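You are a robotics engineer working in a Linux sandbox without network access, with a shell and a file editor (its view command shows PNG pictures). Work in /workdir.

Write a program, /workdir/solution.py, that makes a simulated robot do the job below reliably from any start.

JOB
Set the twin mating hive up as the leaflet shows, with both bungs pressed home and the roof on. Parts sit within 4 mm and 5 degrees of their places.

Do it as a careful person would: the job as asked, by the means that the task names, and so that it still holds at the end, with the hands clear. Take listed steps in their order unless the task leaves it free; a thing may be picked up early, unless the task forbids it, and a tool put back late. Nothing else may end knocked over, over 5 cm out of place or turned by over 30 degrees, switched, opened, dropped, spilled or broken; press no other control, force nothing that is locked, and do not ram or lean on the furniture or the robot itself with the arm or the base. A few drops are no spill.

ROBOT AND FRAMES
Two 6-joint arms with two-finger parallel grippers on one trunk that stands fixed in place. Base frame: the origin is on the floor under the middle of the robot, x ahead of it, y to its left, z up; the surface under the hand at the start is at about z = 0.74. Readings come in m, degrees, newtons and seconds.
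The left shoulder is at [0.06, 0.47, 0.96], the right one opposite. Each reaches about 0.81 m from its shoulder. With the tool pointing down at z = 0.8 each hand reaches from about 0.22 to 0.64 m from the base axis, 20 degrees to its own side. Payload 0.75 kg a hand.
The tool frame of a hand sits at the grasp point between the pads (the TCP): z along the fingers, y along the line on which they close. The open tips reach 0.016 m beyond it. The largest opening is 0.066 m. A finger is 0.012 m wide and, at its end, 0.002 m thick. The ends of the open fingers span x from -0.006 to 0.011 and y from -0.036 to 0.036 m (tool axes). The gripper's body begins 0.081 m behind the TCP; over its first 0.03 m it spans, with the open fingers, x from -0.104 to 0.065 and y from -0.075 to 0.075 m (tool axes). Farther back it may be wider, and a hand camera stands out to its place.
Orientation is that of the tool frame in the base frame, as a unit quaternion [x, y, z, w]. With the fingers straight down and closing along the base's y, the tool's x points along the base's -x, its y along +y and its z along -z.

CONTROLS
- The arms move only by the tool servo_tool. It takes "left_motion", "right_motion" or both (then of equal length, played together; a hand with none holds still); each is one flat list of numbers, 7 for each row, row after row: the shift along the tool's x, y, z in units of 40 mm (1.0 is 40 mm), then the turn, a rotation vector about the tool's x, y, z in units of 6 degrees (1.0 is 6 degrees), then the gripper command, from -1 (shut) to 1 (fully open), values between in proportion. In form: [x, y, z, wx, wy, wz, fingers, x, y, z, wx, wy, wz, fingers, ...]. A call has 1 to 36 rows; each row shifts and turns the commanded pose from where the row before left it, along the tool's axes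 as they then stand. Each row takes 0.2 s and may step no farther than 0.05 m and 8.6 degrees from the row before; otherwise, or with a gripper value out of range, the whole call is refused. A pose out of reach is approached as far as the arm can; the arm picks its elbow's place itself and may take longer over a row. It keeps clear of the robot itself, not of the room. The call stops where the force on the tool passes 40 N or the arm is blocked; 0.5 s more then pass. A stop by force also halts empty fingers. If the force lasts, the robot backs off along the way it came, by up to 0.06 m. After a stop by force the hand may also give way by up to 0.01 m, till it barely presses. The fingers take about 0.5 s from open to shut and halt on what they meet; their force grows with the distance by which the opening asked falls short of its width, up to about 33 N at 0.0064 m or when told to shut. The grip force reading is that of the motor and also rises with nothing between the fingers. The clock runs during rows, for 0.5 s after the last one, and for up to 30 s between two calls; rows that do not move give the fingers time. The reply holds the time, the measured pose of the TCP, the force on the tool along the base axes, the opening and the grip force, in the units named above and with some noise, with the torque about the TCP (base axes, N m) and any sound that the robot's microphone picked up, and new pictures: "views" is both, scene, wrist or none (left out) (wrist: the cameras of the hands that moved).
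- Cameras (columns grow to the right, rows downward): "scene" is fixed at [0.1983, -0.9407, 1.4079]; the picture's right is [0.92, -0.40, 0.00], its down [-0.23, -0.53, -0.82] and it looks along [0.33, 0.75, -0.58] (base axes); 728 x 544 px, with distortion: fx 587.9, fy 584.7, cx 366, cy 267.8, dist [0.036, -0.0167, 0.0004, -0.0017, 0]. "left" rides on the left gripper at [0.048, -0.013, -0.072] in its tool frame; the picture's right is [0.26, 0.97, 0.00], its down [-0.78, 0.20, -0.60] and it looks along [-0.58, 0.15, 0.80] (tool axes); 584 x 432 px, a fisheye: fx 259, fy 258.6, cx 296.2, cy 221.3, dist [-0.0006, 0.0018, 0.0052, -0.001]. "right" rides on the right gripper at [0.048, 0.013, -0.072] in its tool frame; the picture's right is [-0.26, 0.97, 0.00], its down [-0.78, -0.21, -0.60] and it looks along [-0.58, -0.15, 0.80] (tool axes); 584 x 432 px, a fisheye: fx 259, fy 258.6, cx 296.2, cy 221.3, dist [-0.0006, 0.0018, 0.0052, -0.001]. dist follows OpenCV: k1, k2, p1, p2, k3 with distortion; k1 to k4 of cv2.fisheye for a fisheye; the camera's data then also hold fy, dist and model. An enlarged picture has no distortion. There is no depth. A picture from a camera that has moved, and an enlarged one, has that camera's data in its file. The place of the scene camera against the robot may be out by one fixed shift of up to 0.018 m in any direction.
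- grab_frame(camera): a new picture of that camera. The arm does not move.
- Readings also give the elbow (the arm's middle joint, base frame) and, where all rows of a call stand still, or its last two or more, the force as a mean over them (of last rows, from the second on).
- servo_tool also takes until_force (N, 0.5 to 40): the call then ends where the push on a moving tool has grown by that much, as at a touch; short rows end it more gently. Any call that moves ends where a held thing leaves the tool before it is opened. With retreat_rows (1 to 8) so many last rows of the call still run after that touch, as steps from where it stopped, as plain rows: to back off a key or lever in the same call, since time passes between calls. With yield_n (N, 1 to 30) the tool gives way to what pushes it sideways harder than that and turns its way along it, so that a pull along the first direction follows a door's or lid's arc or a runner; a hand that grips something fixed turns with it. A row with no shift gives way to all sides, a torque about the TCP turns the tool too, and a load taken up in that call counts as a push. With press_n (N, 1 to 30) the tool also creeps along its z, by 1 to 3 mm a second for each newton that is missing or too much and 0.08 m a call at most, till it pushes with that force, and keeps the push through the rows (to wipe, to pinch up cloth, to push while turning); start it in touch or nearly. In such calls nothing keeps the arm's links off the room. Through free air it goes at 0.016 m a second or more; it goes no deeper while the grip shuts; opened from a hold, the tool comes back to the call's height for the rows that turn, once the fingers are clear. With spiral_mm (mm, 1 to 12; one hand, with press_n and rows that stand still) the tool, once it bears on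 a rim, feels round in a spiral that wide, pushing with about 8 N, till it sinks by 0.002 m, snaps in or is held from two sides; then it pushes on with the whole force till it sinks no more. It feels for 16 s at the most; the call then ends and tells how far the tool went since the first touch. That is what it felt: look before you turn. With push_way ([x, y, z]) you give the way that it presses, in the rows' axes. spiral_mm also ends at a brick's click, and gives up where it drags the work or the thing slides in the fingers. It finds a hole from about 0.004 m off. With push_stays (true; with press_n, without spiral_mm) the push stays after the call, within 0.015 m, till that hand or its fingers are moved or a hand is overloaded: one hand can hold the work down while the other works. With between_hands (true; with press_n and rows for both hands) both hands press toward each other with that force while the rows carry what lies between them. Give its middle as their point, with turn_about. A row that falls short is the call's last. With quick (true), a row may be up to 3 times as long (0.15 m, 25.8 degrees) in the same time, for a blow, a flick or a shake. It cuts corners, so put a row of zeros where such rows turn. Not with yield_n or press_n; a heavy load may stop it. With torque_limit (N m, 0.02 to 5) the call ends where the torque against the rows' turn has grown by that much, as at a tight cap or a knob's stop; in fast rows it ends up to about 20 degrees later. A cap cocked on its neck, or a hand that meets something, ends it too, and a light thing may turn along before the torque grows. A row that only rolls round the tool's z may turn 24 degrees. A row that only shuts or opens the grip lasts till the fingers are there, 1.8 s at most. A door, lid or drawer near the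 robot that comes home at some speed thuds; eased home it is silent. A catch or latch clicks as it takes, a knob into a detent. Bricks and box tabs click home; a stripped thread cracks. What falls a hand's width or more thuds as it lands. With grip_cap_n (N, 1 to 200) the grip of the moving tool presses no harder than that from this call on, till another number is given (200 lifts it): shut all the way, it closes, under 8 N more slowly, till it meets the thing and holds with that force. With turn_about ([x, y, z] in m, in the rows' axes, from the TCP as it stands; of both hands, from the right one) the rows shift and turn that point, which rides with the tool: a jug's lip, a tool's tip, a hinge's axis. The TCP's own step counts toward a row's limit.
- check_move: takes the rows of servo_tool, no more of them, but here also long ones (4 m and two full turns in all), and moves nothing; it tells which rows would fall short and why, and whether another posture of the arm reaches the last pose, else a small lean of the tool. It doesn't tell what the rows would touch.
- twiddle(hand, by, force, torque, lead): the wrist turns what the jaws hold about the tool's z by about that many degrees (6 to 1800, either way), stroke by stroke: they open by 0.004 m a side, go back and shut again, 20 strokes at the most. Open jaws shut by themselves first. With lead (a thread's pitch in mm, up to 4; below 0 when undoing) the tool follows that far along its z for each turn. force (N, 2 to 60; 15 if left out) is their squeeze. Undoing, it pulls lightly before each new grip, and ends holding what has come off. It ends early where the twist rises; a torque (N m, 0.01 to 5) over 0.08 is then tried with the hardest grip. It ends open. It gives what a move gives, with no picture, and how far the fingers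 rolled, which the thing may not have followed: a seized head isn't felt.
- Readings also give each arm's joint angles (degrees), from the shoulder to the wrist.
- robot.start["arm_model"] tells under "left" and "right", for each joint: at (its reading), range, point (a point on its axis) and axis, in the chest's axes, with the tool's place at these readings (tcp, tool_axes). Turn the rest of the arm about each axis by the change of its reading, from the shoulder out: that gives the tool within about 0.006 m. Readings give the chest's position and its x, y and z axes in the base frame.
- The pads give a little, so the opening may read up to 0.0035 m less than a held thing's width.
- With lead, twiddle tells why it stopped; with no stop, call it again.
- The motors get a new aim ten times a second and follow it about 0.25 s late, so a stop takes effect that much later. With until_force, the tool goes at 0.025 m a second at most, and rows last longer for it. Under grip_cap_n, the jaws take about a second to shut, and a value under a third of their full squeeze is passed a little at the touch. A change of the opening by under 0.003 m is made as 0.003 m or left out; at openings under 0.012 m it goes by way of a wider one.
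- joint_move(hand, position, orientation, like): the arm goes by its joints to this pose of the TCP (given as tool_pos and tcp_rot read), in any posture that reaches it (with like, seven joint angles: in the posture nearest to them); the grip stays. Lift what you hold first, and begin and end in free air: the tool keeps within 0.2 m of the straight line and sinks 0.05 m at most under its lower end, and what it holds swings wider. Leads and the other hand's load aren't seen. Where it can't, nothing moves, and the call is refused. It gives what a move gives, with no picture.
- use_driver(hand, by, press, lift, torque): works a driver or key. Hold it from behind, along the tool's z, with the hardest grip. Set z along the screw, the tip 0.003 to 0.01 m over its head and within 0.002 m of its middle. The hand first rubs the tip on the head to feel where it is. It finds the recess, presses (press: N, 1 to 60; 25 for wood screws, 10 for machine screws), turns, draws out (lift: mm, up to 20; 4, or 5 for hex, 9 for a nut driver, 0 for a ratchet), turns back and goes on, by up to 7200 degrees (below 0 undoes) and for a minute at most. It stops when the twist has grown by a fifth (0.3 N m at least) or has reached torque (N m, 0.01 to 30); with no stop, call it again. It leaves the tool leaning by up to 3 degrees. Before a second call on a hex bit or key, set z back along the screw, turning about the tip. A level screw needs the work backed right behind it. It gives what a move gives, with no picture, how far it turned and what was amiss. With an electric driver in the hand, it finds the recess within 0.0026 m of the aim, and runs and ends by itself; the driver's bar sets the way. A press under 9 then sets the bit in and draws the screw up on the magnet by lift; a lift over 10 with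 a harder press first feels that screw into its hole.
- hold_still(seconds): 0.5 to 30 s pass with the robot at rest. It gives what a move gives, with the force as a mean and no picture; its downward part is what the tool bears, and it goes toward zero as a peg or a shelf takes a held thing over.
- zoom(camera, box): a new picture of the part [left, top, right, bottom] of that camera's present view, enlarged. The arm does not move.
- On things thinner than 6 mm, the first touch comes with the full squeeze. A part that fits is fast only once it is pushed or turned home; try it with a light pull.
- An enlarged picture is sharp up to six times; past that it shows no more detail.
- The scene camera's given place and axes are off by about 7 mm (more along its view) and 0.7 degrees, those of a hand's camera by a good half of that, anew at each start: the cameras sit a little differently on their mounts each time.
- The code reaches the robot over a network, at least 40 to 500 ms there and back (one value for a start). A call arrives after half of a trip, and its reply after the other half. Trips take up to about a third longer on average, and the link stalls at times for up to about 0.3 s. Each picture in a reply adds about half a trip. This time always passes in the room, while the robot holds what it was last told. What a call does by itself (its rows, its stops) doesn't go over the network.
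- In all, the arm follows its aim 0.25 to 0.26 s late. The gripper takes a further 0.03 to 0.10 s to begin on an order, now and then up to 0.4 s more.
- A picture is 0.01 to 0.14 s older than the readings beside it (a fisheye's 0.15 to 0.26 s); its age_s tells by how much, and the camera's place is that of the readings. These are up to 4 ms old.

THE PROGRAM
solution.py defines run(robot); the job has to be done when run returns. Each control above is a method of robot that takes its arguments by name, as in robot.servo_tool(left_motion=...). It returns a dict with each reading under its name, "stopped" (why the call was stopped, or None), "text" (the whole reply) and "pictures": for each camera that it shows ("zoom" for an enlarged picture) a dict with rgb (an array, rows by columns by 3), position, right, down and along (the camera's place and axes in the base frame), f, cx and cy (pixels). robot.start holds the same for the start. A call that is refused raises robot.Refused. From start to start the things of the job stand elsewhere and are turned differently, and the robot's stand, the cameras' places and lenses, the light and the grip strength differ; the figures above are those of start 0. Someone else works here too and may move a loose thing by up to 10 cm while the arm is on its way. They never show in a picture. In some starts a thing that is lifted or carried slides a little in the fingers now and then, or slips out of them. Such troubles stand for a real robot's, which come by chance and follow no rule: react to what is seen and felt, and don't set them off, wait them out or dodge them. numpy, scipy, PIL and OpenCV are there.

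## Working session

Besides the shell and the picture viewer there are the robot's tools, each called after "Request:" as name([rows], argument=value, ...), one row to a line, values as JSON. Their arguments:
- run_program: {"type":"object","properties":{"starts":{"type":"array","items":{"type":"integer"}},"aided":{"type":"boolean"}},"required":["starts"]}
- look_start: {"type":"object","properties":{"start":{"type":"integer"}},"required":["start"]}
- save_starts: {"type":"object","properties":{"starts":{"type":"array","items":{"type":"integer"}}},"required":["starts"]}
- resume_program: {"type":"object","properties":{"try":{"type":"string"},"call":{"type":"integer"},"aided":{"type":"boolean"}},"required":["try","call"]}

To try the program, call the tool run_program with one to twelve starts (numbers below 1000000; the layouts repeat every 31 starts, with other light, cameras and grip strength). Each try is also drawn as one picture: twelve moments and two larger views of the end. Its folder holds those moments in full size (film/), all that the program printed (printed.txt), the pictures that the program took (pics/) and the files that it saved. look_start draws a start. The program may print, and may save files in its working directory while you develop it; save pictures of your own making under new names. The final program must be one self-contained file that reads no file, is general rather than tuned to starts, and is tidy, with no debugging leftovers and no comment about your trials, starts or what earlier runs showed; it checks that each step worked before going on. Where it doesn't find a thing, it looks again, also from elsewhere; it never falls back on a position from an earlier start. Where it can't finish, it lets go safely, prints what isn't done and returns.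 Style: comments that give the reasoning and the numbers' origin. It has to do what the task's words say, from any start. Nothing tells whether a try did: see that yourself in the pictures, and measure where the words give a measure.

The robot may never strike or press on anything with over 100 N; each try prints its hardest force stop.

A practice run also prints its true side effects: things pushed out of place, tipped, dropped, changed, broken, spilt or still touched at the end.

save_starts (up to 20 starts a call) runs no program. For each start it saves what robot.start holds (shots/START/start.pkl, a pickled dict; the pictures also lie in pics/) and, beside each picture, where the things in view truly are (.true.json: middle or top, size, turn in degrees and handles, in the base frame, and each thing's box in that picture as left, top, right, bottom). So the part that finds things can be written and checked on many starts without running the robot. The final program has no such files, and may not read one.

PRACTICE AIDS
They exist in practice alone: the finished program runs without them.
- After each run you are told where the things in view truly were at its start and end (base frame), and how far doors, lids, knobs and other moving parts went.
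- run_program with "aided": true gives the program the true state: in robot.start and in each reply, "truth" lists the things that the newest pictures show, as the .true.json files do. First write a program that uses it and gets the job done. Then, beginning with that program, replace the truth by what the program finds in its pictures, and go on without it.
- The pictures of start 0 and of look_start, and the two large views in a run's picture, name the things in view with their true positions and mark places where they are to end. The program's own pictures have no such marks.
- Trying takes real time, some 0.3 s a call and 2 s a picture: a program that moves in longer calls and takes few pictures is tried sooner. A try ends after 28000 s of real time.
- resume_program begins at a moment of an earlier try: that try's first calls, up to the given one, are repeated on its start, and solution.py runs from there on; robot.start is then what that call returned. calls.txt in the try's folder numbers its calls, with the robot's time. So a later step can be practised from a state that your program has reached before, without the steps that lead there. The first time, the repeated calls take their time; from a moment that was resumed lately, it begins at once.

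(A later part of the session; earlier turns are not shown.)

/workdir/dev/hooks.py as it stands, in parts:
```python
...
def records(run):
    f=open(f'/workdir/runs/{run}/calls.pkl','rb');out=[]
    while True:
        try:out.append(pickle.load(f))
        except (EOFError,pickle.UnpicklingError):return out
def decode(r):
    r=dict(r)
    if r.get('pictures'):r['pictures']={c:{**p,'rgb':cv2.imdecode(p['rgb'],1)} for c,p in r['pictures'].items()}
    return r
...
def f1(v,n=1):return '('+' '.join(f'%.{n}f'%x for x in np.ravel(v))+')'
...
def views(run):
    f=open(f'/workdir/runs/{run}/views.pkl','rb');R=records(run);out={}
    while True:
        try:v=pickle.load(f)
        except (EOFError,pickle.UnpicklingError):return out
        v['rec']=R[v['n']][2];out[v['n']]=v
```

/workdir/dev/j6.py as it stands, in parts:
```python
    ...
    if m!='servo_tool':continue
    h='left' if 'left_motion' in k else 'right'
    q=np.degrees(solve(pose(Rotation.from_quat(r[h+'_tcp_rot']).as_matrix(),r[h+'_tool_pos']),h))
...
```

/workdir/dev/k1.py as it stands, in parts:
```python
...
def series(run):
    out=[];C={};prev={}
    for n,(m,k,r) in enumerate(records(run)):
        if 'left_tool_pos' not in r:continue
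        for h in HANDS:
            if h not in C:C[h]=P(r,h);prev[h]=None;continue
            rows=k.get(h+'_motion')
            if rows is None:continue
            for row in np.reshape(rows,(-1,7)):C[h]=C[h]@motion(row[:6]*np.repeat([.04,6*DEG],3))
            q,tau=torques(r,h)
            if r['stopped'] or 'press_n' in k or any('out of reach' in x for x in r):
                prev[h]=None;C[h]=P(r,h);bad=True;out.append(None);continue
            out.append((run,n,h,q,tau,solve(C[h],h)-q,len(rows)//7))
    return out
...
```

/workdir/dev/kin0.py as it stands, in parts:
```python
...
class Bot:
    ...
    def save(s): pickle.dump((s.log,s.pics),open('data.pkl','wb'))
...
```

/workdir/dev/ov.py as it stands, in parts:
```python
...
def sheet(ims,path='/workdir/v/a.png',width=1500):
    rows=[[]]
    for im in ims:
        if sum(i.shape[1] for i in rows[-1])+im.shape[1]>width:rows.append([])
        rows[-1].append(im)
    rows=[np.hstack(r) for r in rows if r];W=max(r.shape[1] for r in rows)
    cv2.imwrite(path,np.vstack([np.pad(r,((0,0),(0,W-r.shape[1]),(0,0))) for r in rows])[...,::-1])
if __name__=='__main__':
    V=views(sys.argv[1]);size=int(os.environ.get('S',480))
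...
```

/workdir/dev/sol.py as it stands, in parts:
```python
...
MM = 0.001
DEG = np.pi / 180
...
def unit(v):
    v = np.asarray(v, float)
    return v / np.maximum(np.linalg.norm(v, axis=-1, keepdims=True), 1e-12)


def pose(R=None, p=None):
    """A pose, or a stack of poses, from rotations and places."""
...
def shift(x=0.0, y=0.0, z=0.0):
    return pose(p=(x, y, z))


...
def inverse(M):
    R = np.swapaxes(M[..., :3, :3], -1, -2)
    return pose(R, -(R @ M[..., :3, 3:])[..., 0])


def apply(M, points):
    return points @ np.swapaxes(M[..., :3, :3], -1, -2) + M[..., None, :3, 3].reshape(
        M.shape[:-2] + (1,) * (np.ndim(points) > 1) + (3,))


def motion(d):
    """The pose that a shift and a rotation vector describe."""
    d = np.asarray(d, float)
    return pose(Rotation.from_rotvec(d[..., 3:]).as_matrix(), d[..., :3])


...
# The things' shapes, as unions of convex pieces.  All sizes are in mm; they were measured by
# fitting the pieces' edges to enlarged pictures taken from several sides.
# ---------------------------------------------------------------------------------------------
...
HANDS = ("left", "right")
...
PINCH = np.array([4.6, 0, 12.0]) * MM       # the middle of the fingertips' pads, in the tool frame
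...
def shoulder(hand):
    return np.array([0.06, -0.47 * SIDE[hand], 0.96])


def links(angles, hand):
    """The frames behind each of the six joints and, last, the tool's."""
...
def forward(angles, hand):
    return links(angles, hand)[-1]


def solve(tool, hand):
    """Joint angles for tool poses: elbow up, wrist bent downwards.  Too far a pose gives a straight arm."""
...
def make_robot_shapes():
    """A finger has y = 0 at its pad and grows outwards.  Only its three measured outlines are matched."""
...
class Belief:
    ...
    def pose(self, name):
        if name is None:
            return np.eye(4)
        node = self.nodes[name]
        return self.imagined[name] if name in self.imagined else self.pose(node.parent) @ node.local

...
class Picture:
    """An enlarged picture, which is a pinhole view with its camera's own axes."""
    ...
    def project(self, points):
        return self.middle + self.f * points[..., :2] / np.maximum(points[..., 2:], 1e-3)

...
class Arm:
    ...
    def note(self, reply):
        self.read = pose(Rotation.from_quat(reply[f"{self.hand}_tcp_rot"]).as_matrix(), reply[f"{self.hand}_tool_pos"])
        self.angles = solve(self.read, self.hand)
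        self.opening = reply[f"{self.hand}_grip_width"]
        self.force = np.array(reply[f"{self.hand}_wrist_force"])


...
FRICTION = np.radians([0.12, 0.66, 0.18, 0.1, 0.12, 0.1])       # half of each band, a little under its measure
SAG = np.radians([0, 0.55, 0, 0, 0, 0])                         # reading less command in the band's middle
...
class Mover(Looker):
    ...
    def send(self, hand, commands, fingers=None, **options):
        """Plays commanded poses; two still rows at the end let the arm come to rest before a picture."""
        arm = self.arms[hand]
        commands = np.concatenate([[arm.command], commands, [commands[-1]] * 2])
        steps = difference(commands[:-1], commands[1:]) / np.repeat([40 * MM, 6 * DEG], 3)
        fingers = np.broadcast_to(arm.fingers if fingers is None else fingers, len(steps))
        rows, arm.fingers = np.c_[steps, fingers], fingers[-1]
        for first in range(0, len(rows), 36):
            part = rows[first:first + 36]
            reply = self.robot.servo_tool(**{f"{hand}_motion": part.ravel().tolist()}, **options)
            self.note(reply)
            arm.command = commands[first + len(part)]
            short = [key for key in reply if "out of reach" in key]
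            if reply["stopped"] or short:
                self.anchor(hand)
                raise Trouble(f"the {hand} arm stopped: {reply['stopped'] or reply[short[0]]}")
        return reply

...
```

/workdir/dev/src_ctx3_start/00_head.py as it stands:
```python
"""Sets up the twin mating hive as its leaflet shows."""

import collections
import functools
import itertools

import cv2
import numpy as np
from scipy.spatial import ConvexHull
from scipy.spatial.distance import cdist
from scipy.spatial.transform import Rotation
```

```bash
cd /workdir/dev; export OMP_NUM_THREADS=1; cat > j7.py <<'E'
from hooks import *
from sol import *
import sys
ev=[]
for run in ['022_start%d'%s for s in (2,8,11,12,13,16)]:
    R=records(run);last={h:None for h in HANDS}
    def q(r,h):return solve(pose(Rotation.from_quat(r[h+'_tcp_rot']).as_matrix(),r[h+'_tool_pos']),h)
    p=R[0][2];sp={h:np.zeros(6) for h in HANDS}
    for n,(m,k,r) in enumerate(R):
        if 'left_tool_pos' not in r:continue
        if m=='servo_tool':
            h='left' if 'left_motion' in k else 'right'
            rows=np.reshape(k[h+'_motion'],(-1,7));q0,q1=q(p,h),q(r,h);M=forward(q0-SAG+sp[h]*FRICTION,h);c0=solve(M,h)
            for x in rows:M=M@motion(x[:6]*np.repeat([.04,6*DEG],3))
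            dc,dq=solve(M,h)-c0,q1-q0
            small=abs(dq).max()<8*DEG and 'press_n' not in k and abs(r[h+'_wrist_force'][2])<7 and abs(p[h+'_wrist_force'][2])<7
            s=np.sign(dq)*(abs(dq)>np.radians([.15,.2,.25,.5,.5,.5]))
            L=links(q1,h);lever=np.linalg.norm((L[4][:3,3]-shoulder(h))[:2]);lever2=np.linalg.norm((L[4][:3,3]-L[2][:3,3])[:2])
            if small and last[h] is not None:
                for j in range(6):
                    if s[j] and last[h][j]:ev.append((int(run[9:]),h=='left',j,s[j]!=last[h][j],s[j],np.degrees((dc[j]-dq[j])*s[j]),lever,lever2,np.degrees(abs(dq[j]))))
            if abs(dq).max()>.03*DEG or abs(dc).max()>.03*DEG:last[h]=s if small else None
            sp[h]=np.where(s!=0,s,sp[h])
        p=r
ev=np.array(ev);np.save('j7.npy',ev)
def st(x):return '%.2f±%.2f(%d)'%(np.median(x),1.48*np.median(abs(x-np.median(x))),len(x)) if len(x) else '-'
for j in range(6):
    e=ev[ev[:,2]==j];print(j,'same',st(e[e[:,3]==0,5]),'rev',st(e[e[:,3]==1,5]),'by start',[st(e[(e[:,3]==1)&(e[:,0]==s),5]) for s in (2,8,11,12,13,16)] if j<3 else '')
for j,c in((1,6),(2,6)):
    e=ev[(ev[:,2]==j)&(ev[:,3]==1)];print(j,[(a,st(e[(e[:,c]>a)&(e[:,c]<a+.06),5])) for a in(.28,.34,.4,.46,.52)],'dir',st(e[e[:,4]>0,5]),st(e[e[:,4]<0,5]))
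    print('  by size',[(a,st(e[(e[:,8]>a)&(e[:,8]<2*a),5])) for a in(.2,.4,.8,1.6,3.2)])
    e=ev[(ev[:,2]==j)&(ev[:,3]==0)];print('  same by size',[(a,st(e[(e[:,8]>a)&(e[:,8]<2*a),5])) for a in(.2,.4,.8,1.6,3.2)])
E
python j7.py
```

```text
0 same -0.02±0.13(252) rev 0.16±0.10(85) by start ['0.21±0.05(2)', '0.17±0.12(5)', '0.13±0.14(24)', '0.14±0.08(19)', '0.15±0.12(19)', '0.16±0.10(16)']
1 same -0.05±0.18(419) rev 1.48±0.35(61) by start ['1.52±0.50(7)', '1.42±0.49(6)', '1.27±0.53(13)', '1.59±0.43(4)', '1.60±0.25(17)', '1.46±0.29(14)']
2 same -0.08±0.32(459) rev 0.30±0.44(98) by start ['0.67±0.53(9)', '0.27±0.23(6)', '0.30±0.50(16)', '0.34±0.48(13)', '0.21±0.44(33)', '0.36±0.31(21)']
3 same -0.08±0.37(173) rev 0.07±0.22(68) by start 
4 same -0.03±0.34(427) rev 0.13±0.33(82) by start 
5 same -0.10±0.41(253) rev 0.03±0.38(91) by start 
1 [(0.28, '1.23±0.03(3)'), (0.34, '1.22±0.06(6)'), (0.4, '1.43±0.15(5)'), (0.46, '1.60±0.29(19)'), (0.52, '1.57±0.34(22)')] dir 1.53±0.39(28) 1.41±0.31(33)
  by size [(0.2, '1.52±0.13(19)'), (0.4, '1.35±0.36(11)'), (0.8, '1.07±0.48(4)'), (1.6, '1.67±0.27(17)'), (3.2, '1.12±0.26(7)')]
  same by size [(0.2, '-0.12±0.15(68)'), (0.4, '-0.06±0.18(60)'), (0.8, '-0.04±0.15(63)'), (1.6, '-0.01±0.17(111)'), (3.2, '-0.06±0.15(117)')]
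2 [(0.28, '0.67±0.00(1)'), (0.34, '-'), (0.4, '0.53±0.12(4)'), (0.46, '0.31±0.17(32)'), (0.52, '0.23±0.47(58)')] dir 0.34±0.49(49) 0.28±0.37(49)
  by size [(0.2, '0.32±0.17(18)'), (0.4, '0.33±0.28(32)'), (0.8, '0.23±0.64(23)'), (1.6, '0.36±0.49(19)'), (3.2, '-0.22±0.19(6)')]
  same by size [(0.2, '-0.23±0.15(37)'), (0.4, '-0.13±0.26(79)'), (0.8, '-0.03±0.36(108)'), (1.6, '-0.04±0.29(132)'), (3.2, '-0.07±0.40(95)')]
```

```bash
cd /workdir/dev; export OMP_NUM_THREADS=1; cat > fo.py <<'E'
"""finger hull overlay"""
from ov import *
import sol
RS=make_robot_shapes()
def fo(run,n,size=500,crop=None):
    V=views(run);v=V[min(V,key=lambda m:abs(m-n))]
    d=decode(v['rec'])['pictures']['zoom'];pic=Picture(d,v['cam'])
    hs=[h for h in HANDS if h!=v['cam']]
    h=min(hs,key=lambda h:np.linalg.norm(pic.project(apply(inverse(v['V']),apply(v['hands'][h][0],PINCH)))-pic.size/2))
    T,w=v['hands'][h];C=inverse(v['V'])@T
    c=pic.project(apply(C,np.array([0,0,-.015])));r=pic.f*.055/apply(C,PINCH)[2];k=size/(2*r)
    A=np.array([[k,0,size/2-k*c[0]],[0,k,size/2-k*c[1]]])
    im=cv2.warpAffine((255*(d['rgb']/255)**.6).astype(np.uint8),A,(size,size),flags=cv2.INTER_CUBIC)
    for s,col in((-1,(0,255,255)),(1,(255,255,0))):
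        for corners,_ in RS[s].pieces[:int(os.environ.get('P',1))]:
            u=pic.project(apply(C@shift(y=s*w/2),corners*MM))@A[:,:2].T+A[:,2]
            cv2.polylines(im,[cv2.convexHull(np.rint(u).astype(np.int32))],True,col,1)
    cv2.putText(im,f"{run} {v['n']} {v['cam']} dir"+f1(unit(inverse(C)[:3,3]),1),(4,14),0,.5,(255,255,255),1);return im
if __name__=='__main__':sheet([fo('022_start'+a.split(':')[0],int(a.split(':')[1])) for a in sys.argv[1:]])
E
python fo.py 12:240 12:333 16:235 13:379 16:321 12:563
```

```text
(no output)
```

View /workdir/v/a.png

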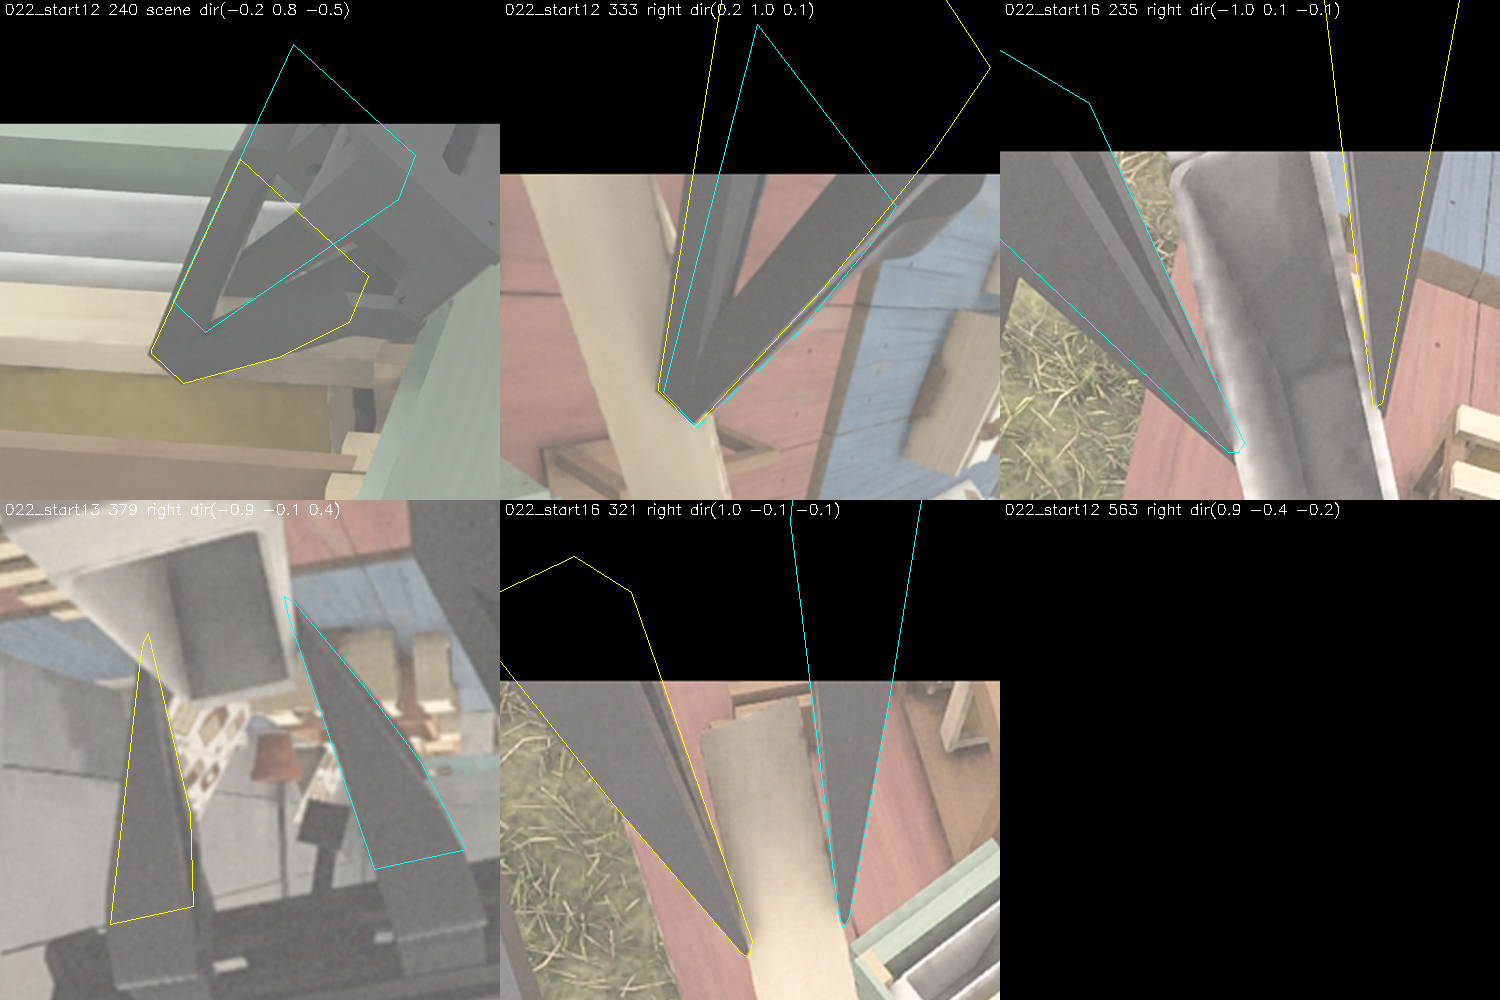

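```bash
cd /workdir; wc -l src/*; cat src/00_head.py src/10_geometry.py src/20_shapes.py
```

```text
    14 src/00_head.py
    95 src/10_geometry.py
   203 src/20_shapes.py
   125 src/30_arms.py
   132 src/35_grips.py
    93 src/40_belief.py
   231 src/50_vision.py
   160 src/60_world.py
   163 src/62_search.py
   150 src/64_looking.py
   232 src/70_motion.py
    78 src/75_seeking.py
   368 src/80_handling.py
   200 src/85_fitting.py
   165 src/88_siting.py
   110 src/90_job.py
  2519 total
"""Sets up the twin mating hive as its leaflet shows."""

import collections
import contextlib
import functools
import itertools

import cv2
import numpy as np
from scipy.sparse import csr_matrix
from scipy.sparse.csgraph import dijkstra
from scipy.spatial import ConvexHull
from scipy.spatial.distance import cdist
from scipy.spatial.transform import Rotation


# ---------------------------------------------------------------------------------------------
# Rigid motions.  A pose is a 4 x 4 matrix; a small motion is (shift, rotation vector).
# ---------------------------------------------------------------------------------------------

MM = 0.001
DEG = np.pi / 180
UP = np.array([0.0, 0.0, 1.0])


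def unit(v):
    v = np.asarray(v, float)
    return v / np.maximum(np.linalg.norm(v, axis=-1, keepdims=True), 1e-12)


def pose(R=None, p=None):
    """A pose, or a stack of poses, from rotations and places."""
    R = np.eye(3) if R is None else np.asarray(R, float)
    p = np.zeros(3) if p is None else np.asarray(p, float)
    M = np.zeros(np.broadcast_shapes(R.shape[:-2], p.shape[:-1]) + (4, 4))
    M[..., :3, :3], M[..., :3, 3], M[..., 3, 3] = R, p, 1
    return M


def turn(axis, angle):
    """Rotation(s) about the x (0), y (1) or z (2) axis."""
    c, s = np.cos(angle), np.sin(angle)
    R = np.zeros(np.shape(angle) + (3, 3))
    i, j = (axis + 1) % 3, (axis + 2) % 3
    R[..., axis, axis], R[..., i, i], R[..., j, j], R[..., i, j], R[..., j, i] = 1, c, c, -s, s
    return R


def shift(x=0.0, y=0.0, z=0.0):
    return pose(p=(x, y, z))


def standing(x, y, z, yaw):
    """The pose of an upright thing."""
    return pose(turn(2, yaw), np.stack(np.broadcast_arrays(x, y, z), -1))


HALF_TURN = standing(0, 0, 0, np.pi)


def yaw_of(M):
    return np.arctan2(M[..., 1, 0], M[..., 0, 0])


def wrap(angle):
    return (angle + np.pi) % (2 * np.pi) - np.pi


def inverse(M):
    R = np.swapaxes(M[..., :3, :3], -1, -2)
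    return pose(R, -(R @ M[..., :3, 3:])[..., 0])


def apply(M, points):
    return points @ np.swapaxes(M[..., :3, :3], -1, -2) + M[..., None, :3, 3].reshape(
        M.shape[:-2] + (1,) * (np.ndim(points) > 1) + (3,))


def motion(d):
    """The pose that a shift and a rotation vector describe."""
    d = np.asarray(d, float)
    return pose(Rotation.from_rotvec(d[..., 3:]).as_matrix(), d[..., :3])


def difference(A, B):
    """The motion, in A's own axes, that takes A to B."""
    D = inverse(A) @ B
    return np.concatenate([D[..., :3, 3], Rotation.from_matrix(D[..., :3, :3]).as_rotvec()], -1)


def gap(A, B):
    """Distance and angle between two poses."""
    d = difference(A, B)
    return np.linalg.norm(d[..., :3], axis=-1), np.linalg.norm(d[..., 3:], axis=-1)


def blend(A, B, fractions):
    """Poses on the straight way from A to B."""
    return A @ motion(np.outer(fractions, difference(A, B)))


def skew(v):
    return np.cross(np.eye(3), v)


def adjoint(M):
    """Turns a small motion in M's own axes into the same motion in the base frame."""
    R = M[:3, :3]
    return np.block([[R, skew(M[:3, 3]) @ R], [np.zeros((3, 3)), R]])


# ---------------------------------------------------------------------------------------------
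# The things' shapes, as unions of convex pieces.  All sizes are in mm; they were measured by
# fitting the pieces' edges to enlarged pictures taken from several sides.
# ---------------------------------------------------------------------------------------------

TABLE_Z = 0.74
# The bench's edges shift against the robot by some centimetres; it surely covers this much.
SURE_BENCH = np.array([[0.26, -0.6], [0.92, 0.52]])
BENCH, GREEN, WOOD, BROWN, CORK, WAX, WHITE, YELLOW, SLATE, METAL, DARK, OTHER, BLUE = range(13)


def block(x0, x1, y0, y1, z0, z1, paint, bevel=(0, 0)):
    """A box; bevel takes so much off its top at x0 and at x1, and twice as much off its sides."""
    side = [(x0, z0), (x1, z0), (x0, z1 - 2 * bevel[0]), (x0 + bevel[0], z1),
            (x1, z1 - 2 * bevel[1]), (x1 - bevel[1], z1)]
    return prism(side, y0, y1, paint)


def prism(outline, y0, y1, paint):
    """A convex outline in x and z, drawn out along y."""
    return [(np.array([(x, y, z) for x, z in outline for y in (y0, y1)], float), paint)]


def drum(rings, paint, sides=24):
    """A round piece from its (radius, height) rings."""
    angles = np.arange(sides) * 2 * np.pi / sides
    return [(np.array([(r * np.cos(a), r * np.sin(a), z) for r, z in rings for a in angles]), paint)]


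def mirrored(pieces, axes):
    """The pieces together with their mirror images along the named axes."""
    for axis in axes:
        flip = np.where(np.arange(3) == "xyz".index(axis), -1, 1)
        pieces = pieces + [(corners * flip, paint) for corners, paint in pieces]
    return pieces


def shifted(pieces, x=0, y=0, z=0):
    return [(corners + [x, y, z], paint) for corners, paint in pieces]


class Shape:
    """Convex pieces, prepared for ray casting, for edge matching and for distance queries."""

    def __init__(self, pieces, solid=None, edges=None):
        planes, owner, paints, spans = [], [], [], []
        for index, (corners, paint) in enumerate(pieces):
            hull = ConvexHull(corners)
            faces = hull.equations[np.unique(hull.equations.round(4) + 0.0, axis=0, return_index=True)[1]]
            corners = corners[hull.vertices]
            on = abs(corners @ faces[:, :3].T + faces[:, 3]) < 1e-3
            # Two corners that share two faces span an edge.
            spans += [sorted((tuple(corners[i]), tuple(corners[j])))
                      for i, j in zip(*np.nonzero(np.triu(on.astype(int) @ on.T >= 2, 1)))]
            planes.append(faces)
            owner += [index] * len(faces)
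            paints += [paint] * len(faces)
        planes = np.vstack(planes)
        self.normals, self.offsets = planes[:, :3], -planes[:, 3] * MM
        self.owner, self.paints = np.array(owner), np.array(paints)
        self.starts = np.flatnonzero(np.diff(self.owner, prepend=-1))

        # Every edge gets a point each millimetre; those buried between pieces can never be seen.
        points, tangents = [np.zeros((0, 3))], [np.zeros((0, 3))]
        for a, b in np.array(spans if edges is None else edges):
            count = max(1, round(np.linalg.norm(b - a)))
            points.append(a + np.outer((np.arange(count) + 0.5) / count, b - a))
            tangents.append(np.tile(unit(b - a), (count, 1)))
        points, tangents = np.vstack(points), np.vstack(tangents)
        across = unit(np.cross(tangents, [0.48, 0.6, 0.64]))
        ring = [np.cos(a) * across + np.sin(a) * np.cross(tangents, across) for a in np.arange(8) * np.pi / 4]
        exposed = ~np.all([self.contains((points + 0.2 * d) * MM) for d in ring], axis=0)
        keep = np.sort(np.unique(points[exposed].round(1), axis=0, return_index=True)[1])
        self.points, self.tangents = points[exposed][keep] * MM, tangents[exposed][keep]
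        # Golden-ratio ranks: the points below any rank lie evenly along every edge.
        self.ranks = np.arange(len(keep)) * 0.6180339887 % 1

        # Probes, some 20 mm apart along the edges, stand for the thing where it may bump into others.
        probes = [np.linspace(a, b, 2 + int(np.linalg.norm(b - a) / 20)) for a, b in np.array(spans)]
        self.probes = np.unique(np.vstack(probes).round(1), axis=0) * MM

        # Samples lie inside the pieces, the more in one the larger it is.
        rng, sizes = np.random.default_rng(0), np.array([ConvexHull(corners).area for corners, _ in pieces])
        self.samples = np.array([rng.dirichlet(np.full(len(pieces[i][0]), 2 / len(pieces[i][0]))) @ pieces[i][0] * MM
                                 for i in rng.choice(len(pieces), 80, p=sizes / sizes.sum())])

        self.pieces = pieces
        every = np.vstack([corners for corners, _ in pieces]) * MM
        hull = ConvexHull(every)
        self.hull = every[hull.vertices]
        # The ways in which it may lie: one for each facet of its hull, likelier the larger the facet.
        a, b, c = np.swapaxes(every[hull.simplices], 0, 1)
        self.rest_odds = np.linalg.norm(np.cross(b - a, c - a), axis=1) / (2 * hull.area)
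        level = unit(b - a)
        self.rests = np.stack([level, np.cross(level, hull.equations[:, :3]), -hull.equations[:, :3]], 1)
        self.low, self.high = every.min(0), every.max(0)
        self.centre, self.radius = (self.low + self.high) / 2, np.linalg.norm(self.high - self.low) / 2
        self.corners = np.array(list(itertools.product(*zip(self.low, self.high))))
        solid = [corners * MM for corners, _ in solid or pieces]
        self.box_middles = np.array([(c.max(0) + c.min(0)) / 2 for c in solid], np.float32)
        self.box_halves = np.array([(c.max(0) - c.min(0)) / 2 for c in solid], np.float32)

    def contains(self, points):
        outside = points @ self.normals.T - self.offsets
        return (np.maximum.reduceat(outside, self.starts, axis=1) < 0).any(1)

    def cast(self, origin, rays):
        """Inverse distance (0 for a miss) and face of the first hit of rays from one origin.

        The inverse distance to a plane is linear in the ray, so one product gives them all: a
        ray is inside a piece behind its last front plane and before its first back plane.
        """
        room = self.offsets - self.normals @ origin
        room[abs(room) < 1e-9] = 1e-9
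        front = room < 0
        seen = np.add.reduceat(front, self.starts)[self.owner] > 0
        slopes = (self.normals / room[:, None]).astype(np.float32)
        rays = rays.astype(np.float32).T
        faces, backs = np.flatnonzero(front), np.flatnonzero(~front & seen)
        if not len(faces):
            return np.zeros(rays.shape[1]), np.zeros(rays.shape[1], int)
        first = np.flatnonzero(np.diff(self.owner[faces], prepend=-1))
        back_first = np.flatnonzero(np.diff(self.owner[backs], prepend=-1))
        entries, exits = slopes[faces] @ rays, slopes[backs] @ rays
        best, face = np.zeros(rays.shape[1], np.float32), np.zeros(rays.shape[1], int)
        for a, b, c, d in zip(first, [*first[1:], len(faces)], back_first, [*back_first[1:], len(backs)]):
            enter = entries[a:b].min(0)
            hit = np.flatnonzero((enter > best) & (enter > exits[c:d].max(0)))
            best[hit], face[hit] = enter[hit], faces[a + entries[a:b, hit].argmin(0)]
        return best, face

    def distance(self, points):
        """Distance of points from the thing's solid boxes; negative inside."""
        best = np.full(len(points), np.inf, np.float32)
        points = np.ascontiguousarray(points.T, np.float32)
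        for middle, half in zip(self.box_middles, self.box_halves):
            beyond = abs(points - middle[:, None]) - half[:, None]
            outside = np.sqrt((np.maximum(beyond, 0) ** 2).sum(0))
            np.minimum(best, outside + np.minimum(beyond.max(0), 0), out=best)
        return best


# The hive's frame: x along its length, the front with the entrances towards -y, z = 0 below.
FRAME_SLOTS, FEEDER_SLOTS = (-59, -24, 24, 59), (-95.5, 95.5)
ENTRANCES, COVER_PLACES = (-60, 60), (-62.5, 62.5)
FLOOR, LEDGE, RIM = 10, 102, 115
# Things that come on a stand are looked for together with it.
GROUPS = {"full rack": [("rack", (0, 0, 0))] + [("frame", (0, y, 14)) for y in (-72, -24, 24, 72)],
          "standing divider": [("divider stand", (0, 0, 0)), ("divider", (0, 0, 8))]}


def make_shapes():
    runner = block(21, 26, -76, -72, FLOOR, 42, METAL) + block(16, 26, -78.5, -76, FLOOR, 42, METAL)
    liner = (block(3.5, 134, 60, 67, FLOOR, LEDGE, WOOD) + block(111.5, 134, 60, 67, LEDGE, RIM, WOOD, (2, 0))
             + sum((block(a, b, 60, 67, LEDGE, RIM, WOOD, (2, 2))
                    for a, b in ((3.5, 12), (36, 47), (71, 79.5))), []))
    floor = block(-134, 134, -92, 72, 0, FLOOR, GREEN)
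    ends = mirrored(block(122, 134, -60, 60, FLOOR, RIM, GREEN) + block(134, 149, -60, 60, 86, 100, GREEN), "x")
    hive = Shape(
        floor + ends + mirrored(liner, "xy") + mirrored(shifted(mirrored(runner, "x"), ENTRANCES[1]), "x")
        + mirrored(block(-134, 134, 67, 72, FLOOR, RIM, GREEN) + block(-3.5, 3.5, 64, 67, FLOOR, RIM, WOOD), "y"),
        floor + ends + mirrored(block(-134, 134, 60, 72, FLOOR, RIM, GREEN), "y")
        + mirrored(shifted(mirrored(block(16, 26, -78.5, -72, FLOOR, 42, METAL), "x"), ENTRANCES[1]), "x"))

    top_bar = block(-66, 66, -11, 11, 83, 90, WOOD)
    frame = Shape(top_bar + block(-46, 46, -7, 7, 0, 6, WOOD) + block(-46, 46, -0.8, 0.8, 6, 83, WAX)
                  + mirrored(block(46, 52, -9, 9, 0, 83, WOOD), "x"))

    lugs = mirrored(block(52, 66, -15, 15, 73, 80, WHITE), "x")
    feeder = Shape(lugs + block(-52, 52, -16, 16, 0, 2.5, WHITE) + mirrored(block(-52, 52, 13.5, 16, 2.5, 80, WHITE), "y")
                   + mirrored(block(49.5, 52, -13.5, 13.5, 2.5, 80, WHITE), "x"),
                   lugs + block(-52, 52, -16, 16, 0, 80, WHITE))

    # The slide's back lies in y = 0; its tab stands out towards -y.
    tab = block(-6, 6, -23.3, -3, 37, 55, YELLOW)
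    slide = Shape(tab + block(-20, 20, -3, 0, 26, 55, YELLOW)
                  + mirrored(prism([(13, 0), (18, 0), (20, 2), (20, 26), (13, 26)], -3, 0, YELLOW), "x")
                  + sum((block(-13, 13, -3, 0, z, z + 3.1, YELLOW) for z in (4.3, 11.55, 18.8)), []),
                  tab + block(-20, 20, -3, 0, 0, 55, YELLOW))

    board = block(-61.2, 61.2, -70.5, 70.5, 4.5, 10, WOOD) + mirrored(
        block(40, 52, -50, 50, 10, 23.5, WOOD) + block(48.5, 56.5, -58, 58, 0, 4.5, WOOD), "x")
    shapes = {
        "hive": hive, "frame": frame, "feeder": feeder, "slide": slide,
        "divider": Shape(block(-63.5, 63.5, -3, 3, 0, 104, BROWN)),
        "cover": Shape(board + drum([(12.5, 9.9), (12.5, 10.05)], BROWN), board),
        "bung": Shape(drum([(11.5, 0), (12, 6)], CORK) + drum([(17.5, 6), (17.5, 19)], CORK)),
        "roof": Shape(block(-145, 145, -83, 83, 0, 46, GREEN) + block(-145, 145, -83, 83, 46, 47, SLATE)
                      + block(-60, 60, -10, 10, 47, 69, WOOD)),
        "rack": Shape(block(-69, 69, -98, 98, 0, 8, BROWN) + mirrored(block(56, 68, 74, 90, 8, 84, BROWN), "xy")
                      + mirrored(block(56, 68, -90, 90, 84, 97, BROWN), "x")),
        "divider stand": Shape(block(-50, 50, -12, 12, 0, 8, BROWN) + mirrored(block(-35, 35, 3.5, 11.5, 8, 28.5, BROWN), "y")),
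        "slide stand": Shape(block(-41, 41, -39, 39, 0, 8, BROWN) + mirrored(
            block(19, 28, -22, 22, 8, 28.5, BROWN) + block(32.5, 41, -22, 22, 8, 28.5, BROWN), "x")),
        "leaflet": Shape(prism([(0, 2), (150, 266), (153, 264), (4, 2)], -203, 203, WHITE) + block(0, 195, -203, 203, 0, 2, WHITE),
                         sum((block(15 * i, 195, -203, 203, 0, 26.6 * (i + 1), WHITE) for i in range(10)), [])),
        "flask": Shape(drum([(38, 0), (38, 190), (32, 204)], BLUE) + drum([(33, 204), (33, 258)], DARK)),
    }
    for whole, parts in GROUPS.items():
        shapes[whole] = Shape(sum((shifted(shapes[kind].pieces, *place) for kind, place in parts), []))
    return shapes
```

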